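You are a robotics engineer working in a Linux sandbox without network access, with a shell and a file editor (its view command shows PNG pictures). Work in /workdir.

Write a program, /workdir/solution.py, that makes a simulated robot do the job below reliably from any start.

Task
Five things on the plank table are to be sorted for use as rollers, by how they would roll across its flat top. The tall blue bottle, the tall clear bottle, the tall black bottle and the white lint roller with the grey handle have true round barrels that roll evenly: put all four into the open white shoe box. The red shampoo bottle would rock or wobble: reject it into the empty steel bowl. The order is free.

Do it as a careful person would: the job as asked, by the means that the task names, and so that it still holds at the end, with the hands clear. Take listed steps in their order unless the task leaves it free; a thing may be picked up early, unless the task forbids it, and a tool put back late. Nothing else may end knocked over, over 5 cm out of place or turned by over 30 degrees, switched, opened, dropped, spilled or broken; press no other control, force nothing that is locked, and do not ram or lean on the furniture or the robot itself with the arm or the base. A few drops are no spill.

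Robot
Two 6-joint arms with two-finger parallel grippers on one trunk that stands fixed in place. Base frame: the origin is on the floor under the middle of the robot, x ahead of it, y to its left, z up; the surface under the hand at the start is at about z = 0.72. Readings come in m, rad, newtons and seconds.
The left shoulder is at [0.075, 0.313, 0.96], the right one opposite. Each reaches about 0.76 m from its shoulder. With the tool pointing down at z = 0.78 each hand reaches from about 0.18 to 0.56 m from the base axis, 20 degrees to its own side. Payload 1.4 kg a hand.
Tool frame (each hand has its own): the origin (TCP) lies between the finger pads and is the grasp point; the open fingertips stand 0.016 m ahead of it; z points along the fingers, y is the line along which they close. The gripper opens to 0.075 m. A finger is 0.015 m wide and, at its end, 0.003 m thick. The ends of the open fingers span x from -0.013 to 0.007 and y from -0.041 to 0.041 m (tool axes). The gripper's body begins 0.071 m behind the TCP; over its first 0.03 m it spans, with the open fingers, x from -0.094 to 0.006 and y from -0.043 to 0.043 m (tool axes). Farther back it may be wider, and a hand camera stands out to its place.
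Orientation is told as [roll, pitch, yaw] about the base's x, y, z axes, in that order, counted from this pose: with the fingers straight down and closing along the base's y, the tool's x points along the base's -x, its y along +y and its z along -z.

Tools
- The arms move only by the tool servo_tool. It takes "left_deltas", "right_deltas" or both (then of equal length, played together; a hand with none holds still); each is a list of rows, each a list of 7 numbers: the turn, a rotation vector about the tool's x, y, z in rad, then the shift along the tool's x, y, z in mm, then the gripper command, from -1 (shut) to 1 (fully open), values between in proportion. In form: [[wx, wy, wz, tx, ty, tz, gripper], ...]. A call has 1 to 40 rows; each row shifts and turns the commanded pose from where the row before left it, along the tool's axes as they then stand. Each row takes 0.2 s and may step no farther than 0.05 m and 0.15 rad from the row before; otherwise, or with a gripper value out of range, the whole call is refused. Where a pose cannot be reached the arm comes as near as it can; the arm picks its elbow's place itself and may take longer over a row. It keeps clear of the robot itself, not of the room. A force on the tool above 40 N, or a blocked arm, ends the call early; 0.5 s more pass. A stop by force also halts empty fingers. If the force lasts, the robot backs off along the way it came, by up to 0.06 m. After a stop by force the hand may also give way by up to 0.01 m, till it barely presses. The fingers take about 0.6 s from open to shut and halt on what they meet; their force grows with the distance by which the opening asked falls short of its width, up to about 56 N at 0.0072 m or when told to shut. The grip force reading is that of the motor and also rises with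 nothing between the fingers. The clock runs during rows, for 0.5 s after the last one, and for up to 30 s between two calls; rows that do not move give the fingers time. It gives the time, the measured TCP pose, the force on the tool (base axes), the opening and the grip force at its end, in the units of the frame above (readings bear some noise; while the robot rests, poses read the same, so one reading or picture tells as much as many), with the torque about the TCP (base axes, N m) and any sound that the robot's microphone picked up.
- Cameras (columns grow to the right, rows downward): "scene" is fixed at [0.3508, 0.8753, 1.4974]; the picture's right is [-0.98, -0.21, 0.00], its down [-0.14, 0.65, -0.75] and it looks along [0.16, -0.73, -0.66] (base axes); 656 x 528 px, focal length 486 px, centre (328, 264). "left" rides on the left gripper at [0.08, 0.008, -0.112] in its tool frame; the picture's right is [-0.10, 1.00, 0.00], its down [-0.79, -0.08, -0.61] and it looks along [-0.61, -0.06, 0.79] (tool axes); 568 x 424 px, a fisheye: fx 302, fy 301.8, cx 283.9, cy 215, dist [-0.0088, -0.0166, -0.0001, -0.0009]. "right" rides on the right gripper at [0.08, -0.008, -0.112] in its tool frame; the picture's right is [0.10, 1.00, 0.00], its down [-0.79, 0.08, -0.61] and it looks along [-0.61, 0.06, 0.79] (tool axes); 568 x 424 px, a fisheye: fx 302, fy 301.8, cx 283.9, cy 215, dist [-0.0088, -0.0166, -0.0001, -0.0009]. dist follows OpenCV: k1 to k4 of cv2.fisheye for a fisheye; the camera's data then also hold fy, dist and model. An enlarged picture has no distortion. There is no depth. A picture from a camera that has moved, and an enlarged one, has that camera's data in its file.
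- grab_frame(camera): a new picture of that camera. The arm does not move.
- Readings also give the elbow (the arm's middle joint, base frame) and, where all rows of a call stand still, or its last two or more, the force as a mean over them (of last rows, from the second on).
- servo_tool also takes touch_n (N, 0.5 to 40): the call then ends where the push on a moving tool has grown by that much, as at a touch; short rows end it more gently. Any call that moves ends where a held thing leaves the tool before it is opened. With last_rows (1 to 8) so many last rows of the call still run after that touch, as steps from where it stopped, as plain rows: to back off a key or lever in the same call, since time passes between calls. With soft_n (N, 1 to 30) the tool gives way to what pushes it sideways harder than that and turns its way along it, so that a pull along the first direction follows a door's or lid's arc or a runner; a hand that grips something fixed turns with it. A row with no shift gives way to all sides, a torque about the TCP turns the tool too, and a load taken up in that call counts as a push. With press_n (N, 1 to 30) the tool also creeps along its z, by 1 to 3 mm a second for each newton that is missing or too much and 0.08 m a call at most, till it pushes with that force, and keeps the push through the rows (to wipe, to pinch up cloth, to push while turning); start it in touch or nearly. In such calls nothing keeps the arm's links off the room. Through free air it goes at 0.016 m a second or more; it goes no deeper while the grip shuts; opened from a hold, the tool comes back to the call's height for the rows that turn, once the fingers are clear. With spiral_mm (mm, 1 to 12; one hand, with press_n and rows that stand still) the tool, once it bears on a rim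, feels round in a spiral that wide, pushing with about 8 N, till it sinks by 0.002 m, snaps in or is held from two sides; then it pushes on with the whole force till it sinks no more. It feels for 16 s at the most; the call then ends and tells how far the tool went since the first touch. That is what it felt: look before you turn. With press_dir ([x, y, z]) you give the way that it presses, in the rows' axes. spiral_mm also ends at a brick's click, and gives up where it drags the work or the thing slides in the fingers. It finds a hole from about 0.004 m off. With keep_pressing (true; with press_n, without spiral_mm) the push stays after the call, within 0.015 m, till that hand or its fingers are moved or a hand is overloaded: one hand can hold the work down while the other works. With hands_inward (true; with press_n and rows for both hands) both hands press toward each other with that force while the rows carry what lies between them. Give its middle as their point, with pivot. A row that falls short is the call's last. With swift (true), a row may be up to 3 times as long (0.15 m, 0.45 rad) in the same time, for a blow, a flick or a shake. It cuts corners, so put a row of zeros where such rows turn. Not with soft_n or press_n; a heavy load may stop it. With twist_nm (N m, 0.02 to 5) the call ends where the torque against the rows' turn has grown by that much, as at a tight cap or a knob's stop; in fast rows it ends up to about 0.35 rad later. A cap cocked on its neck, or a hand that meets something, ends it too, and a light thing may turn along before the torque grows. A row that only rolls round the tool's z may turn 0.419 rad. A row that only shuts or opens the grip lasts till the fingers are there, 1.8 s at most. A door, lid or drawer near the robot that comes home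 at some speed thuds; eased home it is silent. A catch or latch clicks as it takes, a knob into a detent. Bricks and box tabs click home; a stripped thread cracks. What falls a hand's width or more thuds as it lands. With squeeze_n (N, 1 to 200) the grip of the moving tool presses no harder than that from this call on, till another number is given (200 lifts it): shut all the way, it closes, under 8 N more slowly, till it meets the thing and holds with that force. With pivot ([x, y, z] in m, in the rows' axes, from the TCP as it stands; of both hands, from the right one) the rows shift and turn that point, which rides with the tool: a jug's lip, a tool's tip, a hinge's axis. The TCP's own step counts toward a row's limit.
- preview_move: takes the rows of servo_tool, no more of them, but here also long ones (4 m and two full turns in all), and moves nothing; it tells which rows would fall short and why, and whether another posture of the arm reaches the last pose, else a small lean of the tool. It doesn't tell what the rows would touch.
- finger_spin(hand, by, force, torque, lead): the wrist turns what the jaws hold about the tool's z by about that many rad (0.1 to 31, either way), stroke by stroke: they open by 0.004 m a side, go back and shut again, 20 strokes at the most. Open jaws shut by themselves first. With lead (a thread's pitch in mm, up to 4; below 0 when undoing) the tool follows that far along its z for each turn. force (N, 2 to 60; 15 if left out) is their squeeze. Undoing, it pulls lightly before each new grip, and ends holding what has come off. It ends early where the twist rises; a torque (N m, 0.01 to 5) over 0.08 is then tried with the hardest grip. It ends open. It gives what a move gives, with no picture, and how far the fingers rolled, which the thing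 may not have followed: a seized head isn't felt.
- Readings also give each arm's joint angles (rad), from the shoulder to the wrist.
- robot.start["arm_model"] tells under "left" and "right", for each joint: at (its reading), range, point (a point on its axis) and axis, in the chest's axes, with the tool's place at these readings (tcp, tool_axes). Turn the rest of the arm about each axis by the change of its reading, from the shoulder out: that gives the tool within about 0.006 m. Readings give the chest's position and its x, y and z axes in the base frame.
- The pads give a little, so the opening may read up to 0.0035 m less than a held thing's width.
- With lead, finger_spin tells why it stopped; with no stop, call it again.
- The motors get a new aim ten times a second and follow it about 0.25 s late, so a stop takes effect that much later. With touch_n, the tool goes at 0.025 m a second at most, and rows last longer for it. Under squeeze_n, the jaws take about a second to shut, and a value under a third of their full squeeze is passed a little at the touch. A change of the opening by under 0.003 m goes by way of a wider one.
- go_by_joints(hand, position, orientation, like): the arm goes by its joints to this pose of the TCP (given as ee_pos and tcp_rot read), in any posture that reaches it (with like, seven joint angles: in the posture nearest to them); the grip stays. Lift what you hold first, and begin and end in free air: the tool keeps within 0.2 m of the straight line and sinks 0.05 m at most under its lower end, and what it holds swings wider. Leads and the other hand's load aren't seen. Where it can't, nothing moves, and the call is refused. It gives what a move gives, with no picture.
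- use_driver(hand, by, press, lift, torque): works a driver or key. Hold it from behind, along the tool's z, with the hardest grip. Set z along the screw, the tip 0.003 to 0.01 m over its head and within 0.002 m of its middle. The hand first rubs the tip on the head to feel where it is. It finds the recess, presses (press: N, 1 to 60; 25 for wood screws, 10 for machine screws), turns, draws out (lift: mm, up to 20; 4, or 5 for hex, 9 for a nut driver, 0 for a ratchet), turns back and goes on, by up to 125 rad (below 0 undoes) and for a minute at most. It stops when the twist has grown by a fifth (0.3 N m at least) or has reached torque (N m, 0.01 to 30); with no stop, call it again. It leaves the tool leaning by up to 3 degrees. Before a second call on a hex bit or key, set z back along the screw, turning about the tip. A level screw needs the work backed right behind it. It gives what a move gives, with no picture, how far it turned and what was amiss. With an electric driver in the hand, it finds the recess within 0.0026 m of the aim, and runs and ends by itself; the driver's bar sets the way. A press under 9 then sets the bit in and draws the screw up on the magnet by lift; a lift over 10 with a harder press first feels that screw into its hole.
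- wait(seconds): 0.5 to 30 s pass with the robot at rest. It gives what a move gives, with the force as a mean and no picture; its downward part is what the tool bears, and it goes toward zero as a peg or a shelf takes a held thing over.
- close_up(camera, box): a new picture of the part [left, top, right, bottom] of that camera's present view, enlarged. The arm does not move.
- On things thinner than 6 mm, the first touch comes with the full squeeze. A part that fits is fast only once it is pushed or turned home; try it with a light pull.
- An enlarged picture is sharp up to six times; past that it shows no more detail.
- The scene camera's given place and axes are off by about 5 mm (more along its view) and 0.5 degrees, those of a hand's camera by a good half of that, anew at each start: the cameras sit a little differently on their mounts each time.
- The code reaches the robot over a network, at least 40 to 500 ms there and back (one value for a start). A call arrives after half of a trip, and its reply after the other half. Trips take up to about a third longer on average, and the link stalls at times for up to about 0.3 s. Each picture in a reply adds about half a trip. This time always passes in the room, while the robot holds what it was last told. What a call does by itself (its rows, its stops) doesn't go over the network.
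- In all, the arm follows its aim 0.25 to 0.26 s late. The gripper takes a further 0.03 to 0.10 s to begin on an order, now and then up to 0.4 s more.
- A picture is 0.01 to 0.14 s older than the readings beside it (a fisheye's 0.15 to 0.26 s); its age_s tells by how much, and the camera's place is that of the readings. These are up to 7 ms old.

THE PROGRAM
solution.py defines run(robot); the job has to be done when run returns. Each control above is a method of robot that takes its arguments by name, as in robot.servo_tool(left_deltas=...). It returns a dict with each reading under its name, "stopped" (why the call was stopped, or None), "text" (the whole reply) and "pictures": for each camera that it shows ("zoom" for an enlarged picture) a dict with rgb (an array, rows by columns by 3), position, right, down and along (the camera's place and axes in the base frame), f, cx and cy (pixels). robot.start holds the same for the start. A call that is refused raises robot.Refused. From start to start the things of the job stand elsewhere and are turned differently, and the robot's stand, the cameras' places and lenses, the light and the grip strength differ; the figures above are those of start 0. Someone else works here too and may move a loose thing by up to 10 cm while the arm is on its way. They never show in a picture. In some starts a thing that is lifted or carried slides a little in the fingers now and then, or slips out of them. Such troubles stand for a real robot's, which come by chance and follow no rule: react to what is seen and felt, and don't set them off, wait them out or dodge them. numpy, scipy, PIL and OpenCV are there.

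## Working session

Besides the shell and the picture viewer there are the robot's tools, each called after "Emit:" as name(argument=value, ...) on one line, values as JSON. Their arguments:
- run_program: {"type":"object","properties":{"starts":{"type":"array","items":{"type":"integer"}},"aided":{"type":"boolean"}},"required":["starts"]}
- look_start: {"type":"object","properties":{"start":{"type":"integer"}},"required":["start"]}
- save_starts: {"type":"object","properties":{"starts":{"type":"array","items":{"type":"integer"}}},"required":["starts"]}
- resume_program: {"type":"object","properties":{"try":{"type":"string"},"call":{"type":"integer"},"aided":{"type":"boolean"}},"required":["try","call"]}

Start 0 reads:
t: 0.0
left_ee_pos: [0.2299, 0.4973, 1.0239]
left_tcp_rot: [0.012, 0.003, 0.004]
left_wrist_force: [1.6, 0.3, 0.7]
left_moment: [0.01, -0.05, 0.0]
left_gripper_width: 0.0749
left_grasp_force: 0.1
left_joint angles: [-0.738, 0.08, 0.0, 1.567, 1.489, 1.583, -0.735]
left_elbow: [0.09, 0.3281, 1.223]
right_ee_pos: [0.3967, -0.2995, 0.8847]
right_tcp_rot: [-0.005, 0.002, 0.009]
right_wrist_force: [-0.8, -0.1, -0.1]
right_moment: [0.06, 0.0, 0.02]
right_gripper_width: 0.0749
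right_grasp_force: 0.0
right_joint angles: [0.005, 0.468, 0.0, 1.628, 1.047, 1.576, -0.003]
right_elbow: [0.1989, -0.299, 1.1958]
chest position: [-0.0, -0.0, 0.9598]
chest axes: [[1.0, 0.0, 0.0], [0.0, 1.0, 0.0], [0.0, 0.0, 1.0]]
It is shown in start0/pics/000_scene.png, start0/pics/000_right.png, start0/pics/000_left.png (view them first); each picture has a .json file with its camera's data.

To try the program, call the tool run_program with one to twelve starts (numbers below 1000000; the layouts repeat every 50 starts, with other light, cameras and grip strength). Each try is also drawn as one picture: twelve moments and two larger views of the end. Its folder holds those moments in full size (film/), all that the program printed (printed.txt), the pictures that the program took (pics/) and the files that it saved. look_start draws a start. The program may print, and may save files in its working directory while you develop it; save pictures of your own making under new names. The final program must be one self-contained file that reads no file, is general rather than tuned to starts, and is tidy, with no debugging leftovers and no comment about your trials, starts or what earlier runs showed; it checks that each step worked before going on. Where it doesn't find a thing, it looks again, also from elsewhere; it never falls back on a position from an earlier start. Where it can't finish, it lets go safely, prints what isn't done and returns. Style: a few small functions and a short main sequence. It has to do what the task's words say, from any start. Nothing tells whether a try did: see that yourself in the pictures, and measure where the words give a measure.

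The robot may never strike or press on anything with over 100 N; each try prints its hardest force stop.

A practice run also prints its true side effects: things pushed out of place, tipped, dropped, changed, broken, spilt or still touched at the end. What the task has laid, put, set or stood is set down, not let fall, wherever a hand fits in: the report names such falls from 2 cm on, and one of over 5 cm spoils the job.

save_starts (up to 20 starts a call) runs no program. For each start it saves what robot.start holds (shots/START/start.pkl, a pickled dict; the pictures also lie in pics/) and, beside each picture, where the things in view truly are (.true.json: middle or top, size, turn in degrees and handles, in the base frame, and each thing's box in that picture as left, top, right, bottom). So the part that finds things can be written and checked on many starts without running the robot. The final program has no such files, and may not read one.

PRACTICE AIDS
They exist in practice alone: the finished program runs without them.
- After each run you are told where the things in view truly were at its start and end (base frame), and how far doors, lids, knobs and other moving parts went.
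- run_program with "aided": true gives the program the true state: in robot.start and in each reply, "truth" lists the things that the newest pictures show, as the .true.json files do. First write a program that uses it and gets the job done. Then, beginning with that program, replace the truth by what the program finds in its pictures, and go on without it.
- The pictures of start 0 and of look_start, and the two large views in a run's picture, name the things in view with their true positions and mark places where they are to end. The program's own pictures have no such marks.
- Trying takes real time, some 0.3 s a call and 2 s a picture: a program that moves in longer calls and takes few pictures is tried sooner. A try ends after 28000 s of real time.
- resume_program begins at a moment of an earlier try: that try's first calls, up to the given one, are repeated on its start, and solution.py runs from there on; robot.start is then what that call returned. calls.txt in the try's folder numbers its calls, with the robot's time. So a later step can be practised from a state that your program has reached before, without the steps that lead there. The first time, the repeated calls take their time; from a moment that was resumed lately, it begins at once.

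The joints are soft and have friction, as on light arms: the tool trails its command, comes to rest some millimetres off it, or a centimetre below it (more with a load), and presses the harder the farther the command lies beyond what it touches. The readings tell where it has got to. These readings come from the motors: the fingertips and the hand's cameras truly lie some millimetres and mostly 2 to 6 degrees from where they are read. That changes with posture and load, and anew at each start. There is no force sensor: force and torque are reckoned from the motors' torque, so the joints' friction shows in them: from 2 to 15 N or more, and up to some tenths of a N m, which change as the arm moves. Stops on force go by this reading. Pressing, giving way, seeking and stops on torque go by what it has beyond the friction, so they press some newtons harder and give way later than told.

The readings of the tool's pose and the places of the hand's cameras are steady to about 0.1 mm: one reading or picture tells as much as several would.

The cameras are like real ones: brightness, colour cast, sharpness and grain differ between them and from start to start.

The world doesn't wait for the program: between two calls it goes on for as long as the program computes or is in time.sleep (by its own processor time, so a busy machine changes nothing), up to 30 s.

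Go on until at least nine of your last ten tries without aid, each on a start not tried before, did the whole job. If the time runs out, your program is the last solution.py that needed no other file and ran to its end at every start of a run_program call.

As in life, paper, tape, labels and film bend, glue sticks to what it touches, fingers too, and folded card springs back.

```bash
cd /workdir && ls -laR . | head -50 && cat start0/pics/*.json && nproc && free -g && python3 -c "import cv2, numpy, scipy; print(cv2.__version__, numpy.__version__, scipy.__version__)"; pip list 2>/dev/null | head -60
```

```text
.:
total 16
drwxr-xr-x  4 agent agent 4096 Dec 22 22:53 .
drwxr-xr-x 22 root  root  4096 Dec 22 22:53 ..
drwxr-xr-x  2 agent agent 4096 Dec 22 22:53 pics
drwxr-xr-x  3 agent agent 4096 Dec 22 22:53 start0

./pics:
total 8
drwxr-xr-x 2 agent agent 4096 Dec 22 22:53 .
drwxr-xr-x 4 agent agent 4096 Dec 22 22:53 ..

./start0:
total 12
drwxr-xr-x 3 agent agent 4096 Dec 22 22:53 .
drwxr-xr-x 4 agent agent 4096 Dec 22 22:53 ..
drwxr-xr-x 2 agent agent 4096 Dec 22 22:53 pics

./start0/pics:
total 1292
drwxr-xr-x 2 agent agent   4096 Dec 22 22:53 .
drwxr-xr-x 3 agent agent   4096 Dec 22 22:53 ..
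-rw-r--r-- 1 agent agent    276 Jan  1  1970 000_left.json
-rw-r--r-- 1 agent agent 394614 Jan  1  1970 000_left.png
-rw-r--r-- 1 agent agent    277 Jan  1  1970 000_right.json
-rw-r--r-- 1 agent agent 378213 Jan  1  1970 000_right.png
-rw-r--r-- 1 agent agent    199 Jan  1  1970 000_scene.json
-rw-r--r-- 1 agent agent 521540 Jan  1  1970 000_scene.png
{"position": [0.1506, 0.5026, 1.1361], "right": [0.0939, 0.9955, 0.0117], "down": [0.7899, -0.0816, 0.6078], "along": [0.606, -0.0478, -0.7941], "f": 302.0, "cx": 283.9, "cy": 215.0, "fy": 301.8, "dist": [-0.0088, -0.0166, -0.0001, -0.0009], "model": "fisheye", "age_s": 0.19}{"position": [0.3169, -0.3073, 0.9966], "right": [-0.1055, 0.9944, -0.0045], "down": [0.7873, 0.0863, 0.6106], "along": [0.6075, 0.0609, -0.792], "f": 302.0, "cx": 283.9, "cy": 215.0, "fy": 301.8, "dist": [-0.0088, -0.0166, -0.0001, -0.0009], "model": "fisheye", "age_s": 0.24}{"position": [0.3508, 0.8753, 1.4974], "right": [-0.9784, -0.2068, 0.0], "down": [-0.1367, 0.6468, -0.7503], "along": [0.1552, -0.7341, -0.6611], "f": 486.0, "cx": 328.0, "cy": 264.0, "age_s": 0.044}2
               total        used        free      shared  buff/cache   available
Mem:               3           0           3           0           0           3
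Swap:              0           0           0
4.12.0 2.3.5 1.16.1
```

View /workdir/start0/pics/000_scene.png

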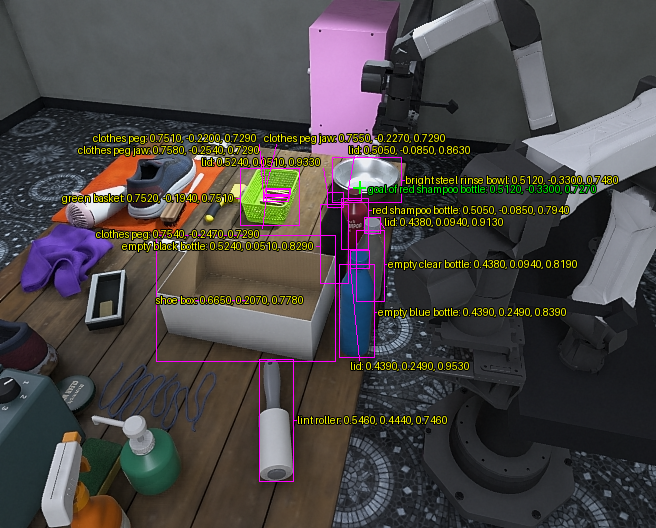

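View /workdir/start0/pics/000_right.png

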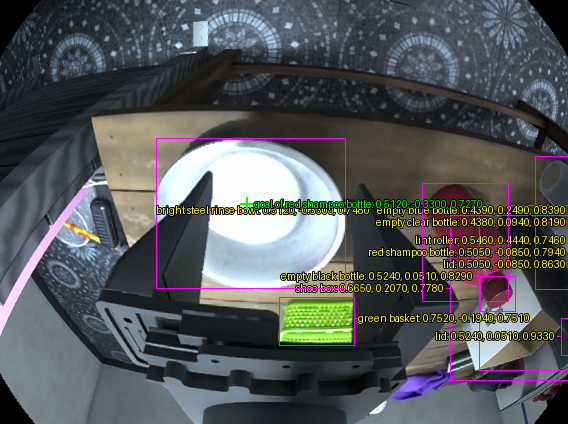

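View /workdir/start0/pics/000_left.png

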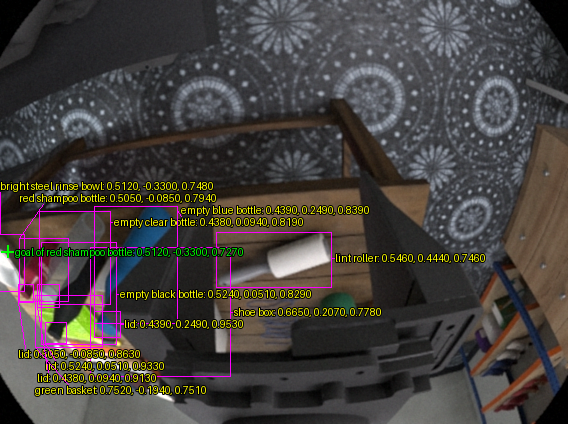

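Emit:
save_starts(starts=[0,1,2,3,4,5,6,7,8,9,10,11,12,13,14,15,16,17,18,19])

```text
shots/0: start.pkl, pics/000_scene.true.json, pics/000_right.true.json, pics/000_left.true.json
shots/1: start.pkl, pics/000_scene.true.json, pics/000_right.true.json, pics/000_left.true.json
shots/2: start.pkl, pics/000_scene.true.json, pics/000_right.true.json, pics/000_left.true.json
shots/3: start.pkl, pics/000_scene.true.json, pics/000_right.true.json, pics/000_left.true.json
shots/4: start.pkl, pics/000_scene.true.json, pics/000_right.true.json, pics/000_left.true.json
shots/5: start.pkl, pics/000_scene.true.json, pics/000_right.true.json, pics/000_left.true.json
shots/6: start.pkl, pics/000_scene.true.json, pics/000_right.true.json, pics/000_left.true.json
shots/7: start.pkl, pics/000_scene.true.json, pics/000_right.true.json, pics/000_left.true.json
shots/8: start.pkl, pics/000_scene.true.json, pics/000_right.true.json, pics/000_left.true.json
shots/9: start.pkl, pics/000_scene.true.json, pics/000_right.true.json, pics/000_left.true.json
shots/10: start.pkl, pics/000_scene.true.json, pics/000_right.true.json, pics/000_left.true.json
shots/11: start.pkl, pics/000_scene.true.json, pics/000_right.true.json, pics/000_left.true.json
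shots/12: start.pkl, pics/000_scene.true.json, pics/000_right.true.json, pics/000_left.true.json
shots/13: start.pkl, pics/000_scene.true.json, pics/000_right.true.json, pics/000_left.true.json
shots/14: start.pkl, pics/000_scene.true.json, pics/000_right.true.json, pics/000_left.true.json
shots/15: start.pkl, pics/000_scene.true.json, pics/000_right.true.json, pics/000_left.true.json
shots/16: start.pkl, pics/000_scene.true.json, pics/000_right.true.json, pics/000_left.true.json
shots/17: start.pkl, pics/000_scene.true.json, pics/000_right.true.json, pics/000_left.true.json
shots/18: start.pkl, pics/000_scene.true.json, pics/000_right.true.json, pics/000_left.true.json
shots/19: start.pkl, pics/000_scene.true.json, pics/000_right.true.json, pics/000_left.true.json
```

```bash
cd /workdir && ls -R shots/0 && cat shots/0/pics/000_scene.true.json && python3 -c "
import pickle
d=pickle.load(open('shots/0/start.pkl','rb'))
for k,v in d.items():
    if k=='pictures':
        for c,p in v.items(): print(c,{a:(b.shape if hasattr(b,'shape') and b.ndim>1 else b) for a,b in p.items()})
    else: print(k,repr(v))
"
```

```text
shots/0:
pics
start.pkl

shots/0/pics:
000_left.json
000_left.png
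000_left.true.json
000_right.json
000_right.png
000_right.true.json
000_scene.json
000_scene.png
000_scene.true.json
{"time_s": 0.0, "things": [{"name": "lint roller", "centre": [0.546, 0.444, 0.746], "size": [0.217, 0.051, 0.051], "yaw": 110.0, "tilt": 0, "foot_top_z": [0.72, 0.771], "handles": [[0.565, 0.391, 0.746]], "box": [259, 359, 293, 481]}, {"name": "shoe box", "centre": [0.665, 0.207, 0.778], "size": [0.311, 0.191, 0.116], "yaw": -1.0, "tilt": 0, "foot_top_z": [0.72, 0.836], "box": [156, 235, 335, 361]}, {"name": "empty black bottle", "centre": [0.524, 0.051, 0.829], "size": [0.06, 0.06, 0.218], "yaw": -89.0, "tilt": 0, "foot_top_z": [0.72, 0.938], "box": [320, 204, 348, 283]}, {"name": "empty clear bottle", "centre": [0.438, 0.094, 0.819], "size": [0.06, 0.06, 0.198], "yaw": -106.0, "tilt": 0, "foot_top_z": [0.72, 0.918], "box": [356, 230, 384, 301]}, {"name": "empty blue bottle", "centre": [0.439, 0.249, 0.839], "size": [0.06, 0.06, 0.238], "yaw": -16.0, "tilt": 0, "foot_top_z": [0.72, 0.958], "box": [339, 264, 374, 357]}, {"name": "red shampoo bottle", "centre": [0.505, -0.085, 0.794], "size": [0.068, 0.068, 0.148], "yaw": 156.0, "tilt": 0, "foot_top_z": [0.72, 0.868], "box": [341, 198, 368, 249]}, {"name": "bright steel rinse bowl", "centre": [0.512, -0.33, 0.748], "size": [0.194, 0.194, 0.056], "yaw": -27.0, "tilt": 0, "foot_top_z": [0.72, 0.776], "box": [332, 157, 401, 202]}, {"name": "lid", "centre": [0.505, -0.085, 0.863], "size": [0.03, 0.03, 0.016], "yaw": 156.0, "tilt": 0, "foot_top_z": [0.855, 0.871], "box": [348, 188, 361, 200]}, {"name": "lid", "centre": [0.439, 0.249, 0.953], "size": [0.032, 0.032, 0.016], "yaw": -16.0, "tilt": 0, "foot_top_z": [0.945, 0.961], "box": [350, 250, 369, 268]}, {"name": "lid", "centre": [0.524, 0.051, 0.933], "size":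 [0.032, 0.032, 0.016], "yaw": -89.0, "tilt": 0, "foot_top_z": [0.925, 0.941], "box": [327, 192, 343, 207]}, {"name": "clothes peg jaw", "centre": [0.758, -0.254, 0.729], "handles": [[0.724, -0.255, 0.729]], "moves": "turns", "axis": [0.0, 0.0, -1.0], "pivot": [0.752, -0.25, 0.729], "now": -0.0, "shut_open": [0.0, 15.0], "box": [266, 188, 290, 194]}, {"name": "lid", "centre": [0.438, 0.094, 0.913], "size": [0.032, 0.032, 0.016], "yaw": -106.0, "tilt": 0, "foot_top_z": [0.905, 0.921], "box": [364, 217, 380, 233]}, {"name": "clothes peg", "centre": [0.754, -0.247, 0.729], "size": [0.072, 0.007, 0.01], "yaw": 176.0, "tilt": 0, "foot_top_z": [0.724, 0.734], "box": [266, 189, 289, 196]}, {"name": "green basket", "centre": [0.752, -0.194, 0.751], "size": [0.181, 0.121, 0.062], "yaw": 93.0, "tilt": 0, "foot_top_z": [0.72, 0.782], "box": [240, 168, 299, 225]}, {"name": "clothes peg jaw", "centre": [0.755, -0.227, 0.729], "handles": [[0.721, -0.231, 0.729]], "moves": "turns", "axis": [0.0, 0.0, -1.0], "pivot": [0.749, -0.223, 0.729], "now": -0.0, "shut_open": [0.0, 15.0], "box": [264, 194, 289, 198]}, {"name": "clothes peg", "centre": [0.751, -0.22, 0.729], "size": [0.072, 0.007, 0.01], "yaw": -177.0, "tilt": 0, "foot_top_z": [0.724, 0.734], "box": [263, 195, 288, 201]}]}stopped None
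text 't: 0.0\nleft_ee_pos: [0.2299, 0.4973, 1.0239]\nleft_tcp_rot: [0.012, 0.003, 0.004]\nleft_wrist_force: [1.6, 0.3, 0.7]\nleft_moment: [0.01, -0.05, 0.0]\nleft_gripper_width: 0.0749\nleft_grasp_force: 0.1\nleft_joint angles: [-0.738, 0.08, 0.0, 1.567, 1.489, 1.583, -0.735]\nleft_elbow: [0.09, 0.3281, 1.223]\nright_ee_pos: [0.3967, -0.2995, 0.8847]\nright_tcp_rot: [-0.005, 0.002, 0.009]\nright_wrist_force: [-0.8, -0.1, -0.1]\nright_moment: [0.06, 0.0, 0.02]\nright_gripper_width: 0.0749\nright_grasp_force: 0.0\nright_joint angles: [0.005, 0.468, 0.0, 1.628, 1.047, 1.576, -0.003]\nright_elbow: [0.1989, -0.299, 1.1958]\nchest position: [-0.0, -0.0, 0.9598]\nchest axes: [[1.0, 0.0, 0.0], [0.0, 1.0, 0.0], [0.0, 0.0, 1.0]]'
t 0.0
left_ee_pos [0.2299, 0.4973, 1.0239]
left_tcp_rot [0.012, 0.003, 0.004]
left_wrist_force [1.6, 0.3, 0.7]
left_moment [0.01, -0.05, 0.0]
left_gripper_width 0.0749
left_grasp_force 0.1
left_joint angles [-0.738, 0.08, 0.0, 1.567, 1.489, 1.583, -0.735]
left_elbow [0.09, 0.3281, 1.223]
right_ee_pos [0.3967, -0.2995, 0.8847]
right_tcp_rot [-0.005, 0.002, 0.009]
right_wrist_force [-0.8, -0.1, -0.1]
right_moment [0.06, 0.0, 0.02]
right_gripper_width 0.0749
right_grasp_force 0.0
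right_joint angles [0.005, 0.468, 0.0, 1.628, 1.047, 1.576, -0.003]
right_elbow [0.1989, -0.299, 1.1958]
chest position [-0.0, -0.0, 0.9598]
chest axes [[1.0, 0.0, 0.0], [0.0, 1.0, 0.0], [0.0, 0.0, 1.0]]
scene {'position': array([0.3508, 0.8753, 1.4974]), 'right': array([-0.9784, -0.2068,  0.    ]), 'down': array([-0.1367,  0.6468, -0.7503]), 'along': array([ 0.1552, -0.7341, -0.6611]), 'f': 486.0, 'cx': 328.0, 'cy': 264.0, 'age_s': 0.044, 'rgb': (528, 656, 3)}
right {'position': array([ 0.3169, -0.3073,  0.9966]), 'right': array([-0.1055,  0.9944, -0.0045]), 'down': array([0.7873, 0.0863, 0.6106]), 'along': array([ 0.6075,  0.0609, -0.792 ]), 'f': 302.0, 'cx': 283.9, 'cy': 215.0, 'fy': 301.8, 'dist': array([-0.0088, -0.0166, -0.0001, -0.0009]), 'model': 'fisheye', 'age_s': 0.24, 'rgb': (424, 568, 3)}
left {'position': array([0.1506, 0.5026, 1.1361]), 'right': array([0.0939, 0.9955, 0.0117]), 'down': array([ 0.7899, -0.0816,  0.6078]), 'along': array([ 0.606 , -0.0478, -0.7941]), 'f': 302.0, 'cx': 283.9, 'cy': 215.0, 'fy': 301.8, 'dist': array([-0.0088, -0.0166, -0.0001, -0.0009]), 'model': 'fisheye', 'age_s': 0.19, 'rgb': (424, 568, 3)}
arm_model {'left': {'at': [-0.73862, 0.08011, 0.0, 1.56748, 1.48929, 1.58232, -0.73513], 'range': [[-2.58309, 3.01942], [-1.53589, 2.05949], [0.0, 0.0], [0.03491, 3.05433], [-1.53589, 1.53589], [0.03491, 3.10669], [-2.05949, 2.05949]], 'point': [[0.06, 0.3, -0.0409], [0.0748, 0.3134, 0.0], [0.0748, 0.3134, 0.0], [0.0904, 0.3277, 0.2632], [0.2744, 0.4952, 0.3042], [0.3039, 0.5221, 0.2304], [0.2745, 0.4959, 0.1949]], 'axis': [[0.0, 0.0, -1.0], [-0.6732, 0.7394, 0.0], [0.0, 0.0, 0.0], [-0.6732, 0.7394, 0.0], [-0.6732, 0.7394, 0.0], [0.7394, 0.6732, 0.0048], [0.0042, -0.0117, 0.9999]], 'slides': [False, False, False, False, False, False, False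], 'tcp': [0.23, 0.4973, 0.0641], 'tool_axes': [[-1.0, -0.0034, 0.0042], [-0.0034, 0.9999, 0.0117], [-0.0042, 0.0117, -0.9999]]}, 'right': {'at': [0.00454, 0.4674, 0.0, 1.62857, 1.04667, 1.57603, -0.00349], 'range': [[-2.58309, 3.01942], [-1.53589, 2.05949], [0.0, 0.0], [0.03491, 3.05433], [-1.53589, 1.53589], [0.03491, 3.10669], [-2.05949, 2.05949]], 'point': [[0.06, -0.3, -0.0409], [0.08, -0.2999, 0.0], [0.08, -0.2999, 0.0], [0.199, -0.2994, 0.2357], [0.441, -0.2983, 0.1647], [0.4804, -0.2981, 0.0907], [0.4409, -0.2985, 0.0554]], 'axis': [[0.0, 0.0, 1.0], [-0.0045, 1.0, 0.0], [0.0, 0.0, 0.0], [-0.0045, 1.0, 0.0], [-0.0045, 1.0, 0.0], [-1.0, -0.0045, 0.0012], [-0.0011, -0.0052, -1.0]], 'slides': [False, False, False, False, False, False, False], 'tcp': [0.3967, -0.2995, -0.0755], 'tool_axes': [[-1.0, -0.0079, 0.0012], [-0.0079, 1.0, -0.0052], [-0.0011, -0.0052, -1.0]]}}
```

Emit:
save_starts(starts=[20,21,22,23,24,25,26,27,28,29])

```text
shots/20: start.pkl, pics/000_scene.true.json, pics/000_right.true.json, pics/000_left.true.json
shots/21: start.pkl, pics/000_scene.true.json, pics/000_right.true.json, pics/000_left.true.json
shots/22: start.pkl, pics/000_scene.true.json, pics/000_right.true.json, pics/000_left.true.json
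shots/23: start.pkl, pics/000_scene.true.json, pics/000_right.true.json, pics/000_left.true.json
shots/24: start.pkl, pics/000_scene.true.json, pics/000_right.true.json, pics/000_left.true.json
shots/25: start.pkl, pics/000_scene.true.json, pics/000_right.true.json, pics/000_left.true.json
shots/26: start.pkl, pics/000_scene.true.json, pics/000_right.true.json, pics/000_left.true.json
shots/27: start.pkl, pics/000_scene.true.json, pics/000_right.true.json, pics/000_left.true.json
shots/28: start.pkl, pics/000_scene.true.json, pics/000_right.true.json, pics/000_left.true.json
shots/29: start.pkl, pics/000_scene.true.json, pics/000_right.true.json, pics/000_left.true.json
```

```bash
cd /workdir && mkdir -p dev && cat > dev/summ.py <<'E'
import json,glob,pickle,sys
import numpy as np
for s in range(50):
    try: t=json.load(open(f'shots/{s}/pics/000_scene.true.json'))
    except: continue
    d=pickle.load(open(f'shots/{s}/start.pkl','rb'))
    print('==',s,'L',d['left_ee_pos'],d['left_tcp_rot'],'R',d['right_ee_pos'],d['right_tcp_rot'],'chest',d['chest position'],'cam',d['pictures']['scene']['position'],d['pictures']['scene']['f'])
    for o in sorted(t['things'],key=lambda o:o['name']):
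        if o['name'] in('lid',) or 'peg' in o['name']: continue
        print('   ',o['name'].ljust(26),o['centre'],o.get('size'),o.get('yaw'),o.get('tilt'),o.get('foot_top_z'))
E
python3 dev/summ.py | head -120
```

```text
== 0 L [0.2299, 0.4973, 1.0239] [0.012, 0.003, 0.004] R [0.3967, -0.2995, 0.8847] [-0.005, 0.002, 0.009] chest [-0.0, -0.0, 0.9598] cam [0.3508 0.8753 1.4974] 486.0
    bright steel rinse bowl    [0.512, -0.33, 0.748] [0.194, 0.194, 0.056] -27.0 0 [0.72, 0.776]
    empty black bottle         [0.524, 0.051, 0.829] [0.06, 0.06, 0.218] -89.0 0 [0.72, 0.938]
    empty blue bottle          [0.439, 0.249, 0.839] [0.06, 0.06, 0.238] -16.0 0 [0.72, 0.958]
    empty clear bottle         [0.438, 0.094, 0.819] [0.06, 0.06, 0.198] -106.0 0 [0.72, 0.918]
    green basket               [0.752, -0.194, 0.751] [0.181, 0.121, 0.062] 93.0 0 [0.72, 0.782]
    lint roller                [0.546, 0.444, 0.746] [0.217, 0.051, 0.051] 110.0 0 [0.72, 0.771]
    red shampoo bottle         [0.505, -0.085, 0.794] [0.068, 0.068, 0.148] 156.0 0 [0.72, 0.868]
    shoe box                   [0.665, 0.207, 0.778] [0.311, 0.191, 0.116] -1.0 0 [0.72, 0.836]
== 1 L [0.2615, 0.4613, 1.025] [0.01, 0.002, 0.0] R [0.247, -0.1173, 1.0268] [-0.004, -0.003, 0.007] chest [-0.0, 0.0002, 0.96] cam [ 0.8085 -0.7932  1.4755] 515.9
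    bright steel rinse bowl    [0.554, -0.357, 0.748] [0.194, 0.194, 0.056] 162.0 0 [0.72, 0.776]
    empty black bottle         [0.501, -0.078, 0.829] [0.06, 0.06, 0.218] 7.0 0 [0.72, 0.938]
    empty blue bottle          [0.493, 0.135, 0.839] [0.06, 0.06, 0.238] -118.0 0 [0.72, 0.958]
    empty clear bottle         [0.537, 0.041, 0.819] [0.06, 0.06, 0.198] -172.0 0 [0.72, 0.918]
    lint roller                [0.542, 0.348, 0.746] [0.217, 0.051, 0.051] 56.0 0 [0.72, 0.771]
    red shampoo bottle         [0.535, -0.162, 0.794] [0.068, 0.068, 0.148] 83.0 0 [0.72, 0.868]
    shoe box                   [0.692, 0.038, 0.778] [0.311, 0.191, 0.116] 91.0 0 [0.72, 0.836]
== 2 L [0.254, 0.4696, 1.0242] [0.012, 0.0, 0.0] R [0.26, -0.0864, 1.0274] [0.002, -0.007, 0.002] chest [-0.0, -0.0001, 0.9601] cam [2.2675 0.1261 1.2308] 725.3
    bright steel rinse bowl    [0.581, -0.4, 0.748] [0.194, 0.194, 0.056] 121.0 0 [0.72, 0.776]
    empty black bottle         [0.531, -0.026, 0.829] [0.06, 0.06, 0.218] -86.0 0 [0.72, 0.938]
    empty blue bottle          [0.547, 0.227, 0.839] [0.06, 0.06, 0.238] 80.0 0 [0.72, 0.958]
    empty clear bottle         [0.498, 0.071, 0.819] [0.06, 0.06, 0.198] 111.0 0 [0.72, 0.918]
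    lint roller                [0.566, 0.314, 0.746] [0.217, 0.051, 0.051] -5.0 0 [0.72, 0.771]
    red shampoo bottle         [0.651, -0.106, 0.794] [0.068, 0.068, 0.148] 170.0 0 [0.72, 0.868]
    shoe box                   [0.712, 0.105, 0.778] [0.311, 0.191, 0.116] 90.0 0 [0.72, 0.836]
== 3 L [0.2945, 0.1573, 1.0272] [-0.01, 0.0, 0.002] R [0.2515, -0.1088, 1.0272] [-0.002, -0.007, 0.003] chest [-0.0, 0.0002, 0.9599] cam [0.4466 0.8362 1.5084] 473.5
    bright steel rinse bowl    [0.512, -0.359, 0.748] [0.194, 0.194, 0.056] 90.0 0 [0.72, 0.776]
    empty black bottle         [0.602, -0.111, 0.829] [0.06, 0.06, 0.218] 168.0 0 [0.72, 0.938]
    empty blue bottle          [0.506, 0.242, 0.839] [0.06, 0.06, 0.238] -136.0 0 [0.72, 0.958]
    empty clear bottle         [0.488, 0.106, 0.819] [0.06, 0.06, 0.198] 89.0 0 [0.72, 0.918]
    lint roller                [0.548, 0.424, 0.746] [0.217, 0.051, 0.051] 136.0 0 [0.72, 0.771]
    red shampoo bottle         [0.505, -0.103, 0.794] [0.068, 0.068, 0.148] 20.0 0 [0.72, 0.868]
    shoe box                   [0.662, 0.105, 0.778] [0.311, 0.191, 0.116] 90.0 0 [0.72, 0.836]
== 4 L [0.2647, 0.458, 1.025] [0.014, 0.002, 0.002] R [0.2517, -0.104, 1.0275] [0.009, 0.0, 0.002] chest [0.0, 0.0001, 0.9598] cam [2.0031 0.6403 1.2396] 725.3
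    bright steel rinse bowl    [0.5, -0.372, 0.748] [0.194, 0.194, 0.056] -173.0 0 [0.72, 0.776]
    empty black bottle         [0.443, -0.058, 0.829] [0.06, 0.06, 0.218] -116.0 0 [0.72, 0.938]
    empty blue bottle          [0.414, 0.157, 0.839] [0.06, 0.06, 0.238] -61.0 0 [0.72, 0.958]
    empty clear bottle         [0.418, 0.036, 0.819] [0.06, 0.06, 0.198] 124.0 0 [0.72, 0.918]
    lint roller                [0.479, 0.295, 0.746] [0.217, 0.051, 0.051] 13.0 0 [0.72, 0.771]
    red shampoo bottle         [0.442, -0.186, 0.794] [0.068, 0.068, 0.148] -16.0 0 [0.72, 0.868]
    shoe box                   [0.612, 0.055, 0.778] [0.311, 0.191, 0.116] 90.0 0 [0.72, 0.836]
    soap pump                  [0.665, 0.475, 0.854] None None None None
    stain remover spray trigger [0.675, 0.556, 0.9] None None None None
== 5 L [0.2489, 0.4739, 1.0252] [0.01, 0.002, 0.002] R [0.2503, -0.107, 1.0271] [0.011, 0.0, 0.0] chest [0.0002, 0.0, 0.9599] cam [0.2693 0.9054 1.9124] 650.3
    bright steel rinse bowl    [0.534, -0.343, 0.748] [0.194, 0.194, 0.056] -17.0 0 [0.72, 0.776]
    empty black bottle         [0.517, -0.036, 0.829] [0.06, 0.06, 0.218] 10.0 0 [0.72, 0.938]
    empty blue bottle          [0.476, 0.181, 0.839] [0.06, 0.06, 0.238] -60.0 0 [0.72, 0.958]
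    empty clear bottle         [0.446, 0.091, 0.819] [0.06, 0.06, 0.198] -14.0 0 [0.72, 0.918]
    lint roller                [0.516, 0.376, 0.746] [0.217, 0.051, 0.051] 49.0 0 [0.72, 0.771]
    red shampoo bottle         [0.503, -0.144, 0.794] [0.068, 0.068, 0.148] 94.0 0 [0.72, 0.868]
    shoe box                   [0.662, 0.105, 0.778] [0.311, 0.191, 0.116] 90.0 0 [0.72, 0.836]
== 6 L [0.2488, 0.4812, 1.0263] [0.014, 0.002, 0.002] R [0.2543, -0.1001, 1.027] [0.0, -0.003, 0.004] chest [0.0, -0.0001, 0.96] cam [1.1226 0.2726 1.5929] 532.5
    bright steel rinse bowl    [0.472, -0.337, 0.748] [0.194, 0.194, 0.056] -158.0 0 [0.72, 0.776]
    empty black bottle         [0.438, -0.031, 0.829] [0.06, 0.06, 0.218] -96.0 0 [0.72, 0.938]
    empty blue bottle          [0.452, 0.209, 0.839] [0.06, 0.06, 0.238] -110.0 0 [0.72, 0.958]
    empty clear bottle         [0.391, 0.121, 0.819] [0.06, 0.06, 0.198] -75.0 0 [0.72, 0.918]
    lint roller                [0.471, 0.347, 0.746] [0.217, 0.051, 0.051] 3.0 0 [0.72, 0.771]
    red shampoo bottle         [0.46, -0.125, 0.794] [0.068, 0.068, 0.148] 85.0 0 [0.72, 0.868]
    shoe box                   [0.612, 0.105, 0.778] [0.311, 0.191, 0.116] 90.0 0 [0.72, 0.836]
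== 7 L [0.2398, 0.4833, 1.0271] [0.016, -0.002, 0.003] R [0.263, -0.0754, 1.026] [0.0, -0.007, 0.003] chest [0.0001, 0.0001, 0.96] cam [ 1.0464 -0.5401  1.421 ] 625.1
    bright steel rinse bowl    [0.463, -0.308, 0.748] [0.194, 0.194, 0.056] 75.0 0 [0.72, 0.776]
    empty black bottle         [0.42, 0.01, 0.829] [0.06, 0.06, 0.218] -162.0 0 [0.72, 0.938]
    empty blue bottle          [0.47, 0.17, 0.839] [0.06, 0.06, 0.238] 90.0 0 [0.72, 0.958]
    empty clear bottle         [0.395, 0.116, 0.819] [0.06, 0.06, 0.198] 1.0 0 [0.72, 0.918]
    lint roller                [0.444, 0.35, 0.746] [0.217, 0.051, 0.051] 101.0 0 [0.72, 0.771]
    red shampoo bottle         [0.389, -0.118, 0.794] [0.068, 0.068, 0.148] 14.0 0 [0.72, 0.868]
    shoe box                   [0.612, 0.105, 0.778] [0.311, 0.191, 0.116] 90.0 0 [0.72, 0.836]
== 8 L [0.2385, 0.4905, 1.0233] [0.016, 0.002, -0.002] R [0.3942, -0.3006, 0.8847] [0.005, 0.012, 0.002] chest [-0.0, -0.0, 0.96] cam [2.1976 0.3172 1.2644] 725.3
    bright steel rinse bowl    [0.601, -0.298, 0.748] [0.194, 0.194, 0.056] -97.0 0 [0.72, 0.776]
    empty black bottle         [0.532, 0.025, 0.829] [0.06, 0.06, 0.218] -124.0 0 [0.72, 0.938]
    empty blue bottle          [0.565, 0.233, 0.839] [0.06, 0.06, 0.238] -8.0 0 [0.72, 0.958]
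    empty clear bottle         [0.543, 0.124, 0.819] [0.06, 0.06, 0.198] -38.0 0 [0.72, 0.918]
    green basket               [0.802, -0.194, 0.751] [0.181, 0.121, 0.062] 93.0 0 [0.72, 0.782]
    lint roller                [0.56, 0.395, 0.746] [0.217, 0.051, 0.051] 25.0 0 [0.72, 0.771]
    red shampoo bottle         [0.557, -0.076, 0.794] [0.068, 0.068, 0.148] -35.0 0 [0.72, 0.868]
    shoe box                   [0.712, 0.155, 0.778] [0.311, 0.191, 0.116] 90.0 0 [0.72, 0.836]
== 9 L [0.2999, 0.1449, 1.0274] [-0.01, 0.002, 0.0] R [0.3963, -0.3002, 0.8843] [-0.007, 0.003, 0.009] chest [0.0001, -0.0001, 0.9601] cam [ 1.0746 -0.7942  1.9116] 665.1
    bright steel rinse bowl    [0.562, -0.409, 0.748] [0.194, 0.194, 0.056] 93.0 0 [0.72, 0.776]
    empty black bottle         [0.464, -0.019, 0.829] [0.06, 0.06, 0.218] 33.0 0 [0.72, 0.938]
    empty blue bottle          [0.501, 0.194, 0.839] [0.06, 0.06, 0.238] 119.0 0 [0.72, 0.958]
    empty clear bottle         [0.513, 0.083, 0.819] [0.06, 0.06, 0.198] 1.0 0 [0.72, 0.918]
    green basket               [0.752, -0.244, 0.751] [0.181, 0.121, 0.062] 93.0 0 [0.72, 0.782]
    lint roller                [0.526, 0.438, 0.746] [0.217, 0.051, 0.051] 58.0 0 [0.72, 0.771]
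    red shampoo bottle         [0.452, -0.121, 0.794] [0.068, 0.068, 0.148] -1.0 0 [0.72, 0.868]
    shoe box                   [0.662, 0.105, 0.778] [0.311, 0.191, 0.116] 90.0 0 [0.72, 0.836]
== 10 L [0.241, 0.482, 1.0242] [0.012, 0.002, 0.003] R [0.3937, -0.2996, 0.8842] [-0.005, 0.014, 0.007] chest [0.0, 0.0002, 0.9601] cam [1.1975 0.5054 1.4303] 554.8
    bright steel rinse bowl    [0.508, -0.309, 0.748] [0.194, 0.194, 0.056] 17.0 0 [0.72, 0.776]
    empty black bottle         [0.482, -0.033, 0.829] [0.06, 0.06, 0.218] 120.0 0 [0.72, 0.938]
    empty blue bottle          [0.495, 0.202, 0.839] [0.06, 0.06, 0.238] 92.0 0 [0.72, 0.958]
    empty clear bottle         [0.438, 0.118, 0.819] [0.06, 0.06, 0.198] -99.0 0 [0.72, 0.918]
    green basket               [0.752, -0.244, 0.751] [0.181, 0.121, 0.062] 93.0 0 [0.72, 0.782]
    lint roller                [0.514, 0.418, 0.746] [0.217, 0.051, 0.051] 121.0 0 [0.72, 0.771]
    red shampoo bottle         [0.53, -0.12, 0.794] [0.068, 0.068, 0.148] 90.0 0 [0.72, 0.868]
    shoe box                   [0.662, 0.105, 0.778] [0.311, 0.191, 0.116] 90.0 0 [0.72, 0.836]
== 11 L [0.2527, 0.4722, 1.0252] [0.016, -0.002, 0.002] R [0.3982, -0.2996, 0.8843] [-0.007, -0.003, 0.011] chest [0.0002, -0.0, 0.96] cam [ 2.2109 -0.2186  1.2589] 725.3
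    bright steel rinse bowl    [0.518, -0.396, 0.748] [0.194, 0.194, 0.056] -139.0 0 [0.72, 0.776]
    empty black bottle         [0.5, -0.007, 0.829] [0.06, 0.06, 0.218] 158.0 0 [0.72, 0.938]
    empty blue bottle          [0.481, 0.189, 0.839] [0.06, 0.06, 0.238] 177.0 0 [0.72, 0.958]
    empty clear bottle         [0.52, 0.08, 0.819] [0.06, 0.06, 0.198] 90.0 0 [0.72, 0.918]
    green basket               [0.752, -0.244, 0.751] [0.181, 0.121, 0.062] 93.0 0 [0.72, 0.782]
    lint roller                [0.552, 0.335, 0.746] [0.217, 0.051, 0.051] -163.0 0 [0.72, 0.771]
    red shampoo bottle         [0.449, -0.101, 0.794] [0.068, 0.068, 0.148] -15.0 0 [0.72, 0.868]
    shoe box                   [0.662, 0.105, 0.778] [0.311, 0.191, 0.116] 90.0 0 [0.72, 0.836]
== 12 L [0.2459, 0.4806, 1.0272] [0.019, -0.005, 0.004] R [0.2562, -0.0913, 1.0266] [-0.01, 0.009, 0.002] chest [0.0001, 0.0, 0.9599] cam [ 0.6829 -0.651   1.674 ] 480.3
    bright steel rinse bowl    [0.493, -0.364, 0.748] [0.194, 0.194, 0.056] 68.0 0 [0.72, 0.776]
    empty black bottle         [0.452, 0.004, 0.829] [0.06, 0.06, 0.218] -7.0 0 [0.72, 0.938]
    empty blue bottle          [0.442, 0.227, 0.839] [0.06, 0.06, 0.238] 172.0 0 [0.72, 0.958]
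    empty clear bottle         [0.405, 0.09, 0.819] [0.06, 0.06, 0.198] -101.0 0 [0.72, 0.918]
    lint roller                [0.518, 0.373, 0.746] [0.217, 0.051, 0.051] -136.0 0 [0.72, 0.771]
    red shampoo bottle         [0.449, -0.103, 0.794] [0.068, 0.068, 0.148] 134.0 0 [0.72, 0.868]
    shoe box                   [0.612, 0.105, 0.778] [0.311, 0.191, 0.116] 90.0 0 [0.72, 0.836]
== 13 L [0.2559, 0.0977, 1.0269] [0.005, -0.007, -0.002] R [0.2525, -0.1068, 1.0274] [0.002, -0.009, 0.0] chest [0.0001, -0.0001, 0.9598] cam [0.7668 0.5002 1.6755] 583.3
    bright steel rinse bowl    [0.539, -0.395, 0.748] [0.194, 0.194, 0.056] 55.0 0 [0.72, 0.776]
    empty black bottle         [0.455, -0.06, 0.829] [0.06, 0.06, 0.218] 173.0 0 [0.72, 0.938]
    empty blue bottle          [0.434, 0.116, 0.839] [0.06, 0.06, 0.238] -179.0 0 [0.72, 0.958]
    empty clear bottle         [0.485, 0.033, 0.819] [0.06, 0.06, 0.198] -62.0 0 [0.72, 0.918]
    lint roller                [0.508, 0.302, 0.746] [0.217, 0.051, 0.051] 157.0 0 [0.72, 0.771]
    red shampoo bottle         [0.497, -0.145, 0.794] [0.068, 0.068, 0.148] 94.0 0 [0.72, 0.868]
    shoe box                   [0.662, 0.055, 0.778] [0.311, 0.191, 0.116] 90.0 0 [0.72, 0.836]
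== 14 L [0.2393, 0.4901, 1.0253] [0.011, 0.004, 0.001] R [0.3979, -0.3, 0.8844] [-0.007, -0.003, 0.01] chest [-0.0001, 0.0002, 0.96] cam [0.7861 0.5638 1.7231] 528.2Traceback (most recent call last):
  File "/workdir/dev/summ.py", line 7, in <module>
    print('==',s,'L',d['left_ee_pos'],d['left_tcp_rot'],'R',d['right_ee_pos'],d['right_tcp_rot'],'chest',d['chest position'],'cam',d['pictures']['scene']['position'],d['pictures']['scene']['f'])
    ~~~~~^^^^^^^^^^^^^^^^^^^^^^^^^^^^^^^^^^^^^^^^^^^^^^^^^^^^^^^^^^^^^^^^^^^^^^^^^^^^^^^^^^^^^^^^^^^^^^^^^^^^^^^^^^^^^^^^^^^^^^^^^^^^^^^^^^^^^^^^^^^^^^^^^^^^^^^^^^^^^^^^^^^^^^^^^^^^^^^^^^^^^^^^^
BrokenPipeError: [Errno 32] Broken pipe
```

```bash
cd /workdir && cat > dev/mont.py <<'E'
import cv2,sys,numpy as np
def mont(files,cols,out,scale=1.0,labels=None):
    ims=[cv2.imread(f) if isinstance(f,str) else f for f in files]
    h=max(i.shape[0] for i in ims);w=max(i.shape[1] for i in ims)
    rows=(len(ims)+cols-1)//cols
    M=np.zeros((rows*h,cols*w,3),np.uint8)
    for k,i in enumerate(ims):
        i=i.copy()
        if labels: cv2.putText(i,str(labels[k]),(5,22),0,0.7,(0,255,255),2)
        M[k//cols*h:k//cols*h+i.shape[0],k%cols*w:k%cols*w+i.shape[1]]=i
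    if scale!=1: M=cv2.resize(M,None,fx=scale,fy=scale,interpolation=cv2.INTER_AREA)
    cv2.imwrite(out,M)
if __name__=='__main__':
    mont(sys.argv[4:],int(sys.argv[2]),sys.argv[1],float(sys.argv[3]),[f.split('/')[-1][:14] for f in sys.argv[4:]])
E
python3 -c "
import sys; sys.path.insert(0,'dev')
from mont import mont
mont([f'shots/{s}/pics/000_scene.png' for s in range(0,9)],3,'dev/m1.png',1,list(range(0,9)))
mont([f'shots/{s}/pics/000_scene.png' for s in range(9,18)],3,'dev/m2.png',1,list(range(9,18)))
mont([f'shots/{s}/pics/000_scene.png' for s in range(18,30)],4,'dev/m3.png',.75,list(range(18,30)))
"
python3 - <<'E'
import json,pickle
for s in range(30):
    t=json.load(open(f'shots/{s}/pics/000_scene.true.json'))
    T={o['name']:o for o in t['things']}
    def f(n):
        o=T.get(n)
        return '   --   ' if o is None else '%.2f %5.2f'%tuple(o['centre'][:2])+(' %4d'%o['yaw'] if n in('shoe box','lint roller','red shampoo bottle') else '')
    print(s,' | '.join(f(n) for n in['shoe box','lint roller','empty blue bottle','empty clear bottle','empty black bottle','red shampoo bottle','bright steel rinse bowl']),T['shoe box']['size'],T['shoe box']['foot_top_z'])
E
```

```text
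0 0.67  0.21   -1 | 0.55  0.44  110 | 0.44  0.25 | 0.44  0.09 | 0.52  0.05 | 0.51 -0.09  156 | 0.51 -0.33 [0.311, 0.191, 0.116] [0.72, 0.836]
1 0.69  0.04   91 | 0.54  0.35   56 | 0.49  0.14 | 0.54  0.04 | 0.50 -0.08 | 0.54 -0.16   83 | 0.55 -0.36 [0.311, 0.191, 0.116] [0.72, 0.836]
2 0.71  0.10   90 | 0.57  0.31   -5 | 0.55  0.23 | 0.50  0.07 | 0.53 -0.03 | 0.65 -0.11  170 | 0.58 -0.40 [0.311, 0.191, 0.116] [0.72, 0.836]
3 0.66  0.10   90 | 0.55  0.42  136 | 0.51  0.24 | 0.49  0.11 | 0.60 -0.11 | 0.51 -0.10   20 | 0.51 -0.36 [0.311, 0.191, 0.116] [0.72, 0.836]
4 0.61  0.06   90 | 0.48  0.29   13 | 0.41  0.16 | 0.42  0.04 | 0.44 -0.06 | 0.44 -0.19  -16 | 0.50 -0.37 [0.311, 0.191, 0.116] [0.72, 0.836]
5 0.66  0.10   90 | 0.52  0.38   49 | 0.48  0.18 | 0.45  0.09 | 0.52 -0.04 | 0.50 -0.14   94 | 0.53 -0.34 [0.311, 0.191, 0.116] [0.72, 0.836]
6 0.61  0.10   90 | 0.47  0.35    3 | 0.45  0.21 | 0.39  0.12 | 0.44 -0.03 | 0.46 -0.12   85 | 0.47 -0.34 [0.311, 0.191, 0.116] [0.72, 0.836]
7 0.61  0.10   90 | 0.44  0.35  101 | 0.47  0.17 | 0.40  0.12 | 0.42  0.01 | 0.39 -0.12   14 | 0.46 -0.31 [0.311, 0.191, 0.116] [0.72, 0.836]
8 0.71  0.15   90 | 0.56  0.40   25 | 0.56  0.23 | 0.54  0.12 | 0.53  0.03 | 0.56 -0.08  -35 | 0.60 -0.30 [0.311, 0.191, 0.116] [0.72, 0.836]
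9 0.66  0.10   90 | 0.53  0.44   58 | 0.50  0.19 | 0.51  0.08 | 0.46 -0.02 | 0.45 -0.12   -1 | 0.56 -0.41 [0.311, 0.191, 0.116] [0.72, 0.836]
10 0.66  0.10   90 | 0.51  0.42  121 | 0.49  0.20 | 0.44  0.12 | 0.48 -0.03 | 0.53 -0.12   90 | 0.51 -0.31 [0.311, 0.191, 0.116] [0.72, 0.836]
11 0.66  0.10   90 | 0.55  0.34 -163 | 0.48  0.19 | 0.52  0.08 | 0.50 -0.01 | 0.45 -0.10  -15 | 0.52 -0.40 [0.311, 0.191, 0.116] [0.72, 0.836]
12 0.61  0.10   90 | 0.52  0.37 -136 | 0.44  0.23 | 0.41  0.09 | 0.45  0.00 | 0.45 -0.10  134 | 0.49 -0.36 [0.311, 0.191, 0.116] [0.72, 0.836]
13 0.66  0.06   90 | 0.51  0.30  157 | 0.43  0.12 | 0.48  0.03 | 0.46 -0.06 | 0.50 -0.14   94 | 0.54 -0.40 [0.311, 0.191, 0.116] [0.72, 0.836]
14 0.66  0.15   90 | 0.47  0.39  -95 | 0.52  0.22 | 0.51  0.06 | 0.44  0.15 | 0.52 -0.06  -91 | 0.54 -0.37 [0.311, 0.191, 0.116] [0.72, 0.836]
15 0.66  0.06   90 | 0.53  0.33  136 | 0.51  0.14 | 0.46  0.06 | 0.50 -0.07 | 0.57 -0.16  178 | 0.54 -0.43 [0.311, 0.191, 0.116] [0.72, 0.836]
16 0.61  0.06   90 | 0.46  0.34  -61 | 0.43  0.18 | 0.41  0.02 | 0.46 -0.16 | 0.45 -0.25  164 | 0.50 -0.44 [0.311, 0.191, 0.116] [0.72, 0.836]
17 0.61  0.15   90 | 0.45  0.38  -93 | 0.44  0.22 | 0.43  0.10 | 0.47 -0.04 | 0.39 -0.01   86 | 0.47 -0.22 [0.311, 0.191, 0.116] [0.72, 0.836]
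18 0.66  0.06   90 | 0.57  0.35  -81 | 0.48  0.12 | 0.49  0.03 | 0.52 -0.06 | 0.45 -0.16  106 | 0.50 -0.41 [0.311, 0.191, 0.116] [0.72, 0.836]
19 0.66  0.06   90 | 0.53  0.36  -68 | 0.48  0.15 | 0.47  0.04 | 0.44 -0.06 | 0.51 -0.15  102 | 0.50 -0.36 [0.311, 0.191, 0.116] [0.72, 0.836]
20 0.71  0.06   90 | 0.57  0.35   87 | 0.56  0.15 | 0.55  0.02 | 0.52 -0.07 | 0.65 -0.16   -7 | 0.60 -0.40 [0.311, 0.191, 0.116] [0.72, 0.836]
21 0.66  0.10   90 | 0.55  0.38  -18 | 0.49  0.20 | 0.46  0.07 | 0.47 -0.02 | 0.53 -0.15  156 | 0.55 -0.41 [0.311, 0.191, 0.116] [0.72, 0.836]
22 0.61  0.10   90 | 0.50  0.39   97 | 0.45  0.19 | 0.45  0.08 | 0.42 -0.03 | 0.45 -0.14 -180 | 0.50 -0.41 [0.311, 0.191, 0.116] [0.72, 0.836]
23 0.71  0.15   90 | 0.56  0.38  -15 | 0.50  0.25 | 0.55  0.12 | 0.53  0.03 | 0.54 -0.07  124 | 0.56 -0.27 [0.311, 0.191, 0.116] [0.72, 0.836]
24 0.66  0.10   90 | 0.56  0.35 -154 | 0.46  0.17 | 0.49  0.07 | 0.51 -0.03 | 0.48 -0.14 -103 | 0.51 -0.37 [0.311, 0.191, 0.116] [0.72, 0.836]
25 0.71  0.06   90 | 0.60  0.34    9 | 0.52  0.13 | 0.55  0.02 | 0.56 -0.06 | 0.54 -0.17 -138 | 0.55 -0.41 [0.311, 0.191, 0.116] [0.72, 0.836]
26 0.66  0.15   90 | 0.45  0.41  -91 | 0.47  0.22 | 0.45  0.13 | 0.48  0.04 | 0.45 -0.06  -70 | 0.50 -0.30 [0.311, 0.191, 0.116] [0.72, 0.836]
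27 0.70  0.18 -100 | 0.50  0.40  -83 | 0.52  0.23 | 0.49  0.14 | 0.52  0.03 | 0.65 -0.05    6 | 0.59 -0.26 [0.311, 0.191, 0.116] [0.72, 0.836]
28 0.71  0.10   90 | 0.57  0.41   43 | 0.49  0.15 | 0.52  0.07 | 0.56 -0.02 | 0.55 -0.13 -146 | 0.60 -0.39 [0.311, 0.191, 0.116] [0.72, 0.836]
29 0.66  0.15   90 | 0.56  0.44  -23 | 0.45  0.25 | 0.50  0.15 | 0.49  0.04 | 0.54 -0.05 -102 | 0.54 -0.22 [0.311, 0.191, 0.116] [0.72, 0.836]
```

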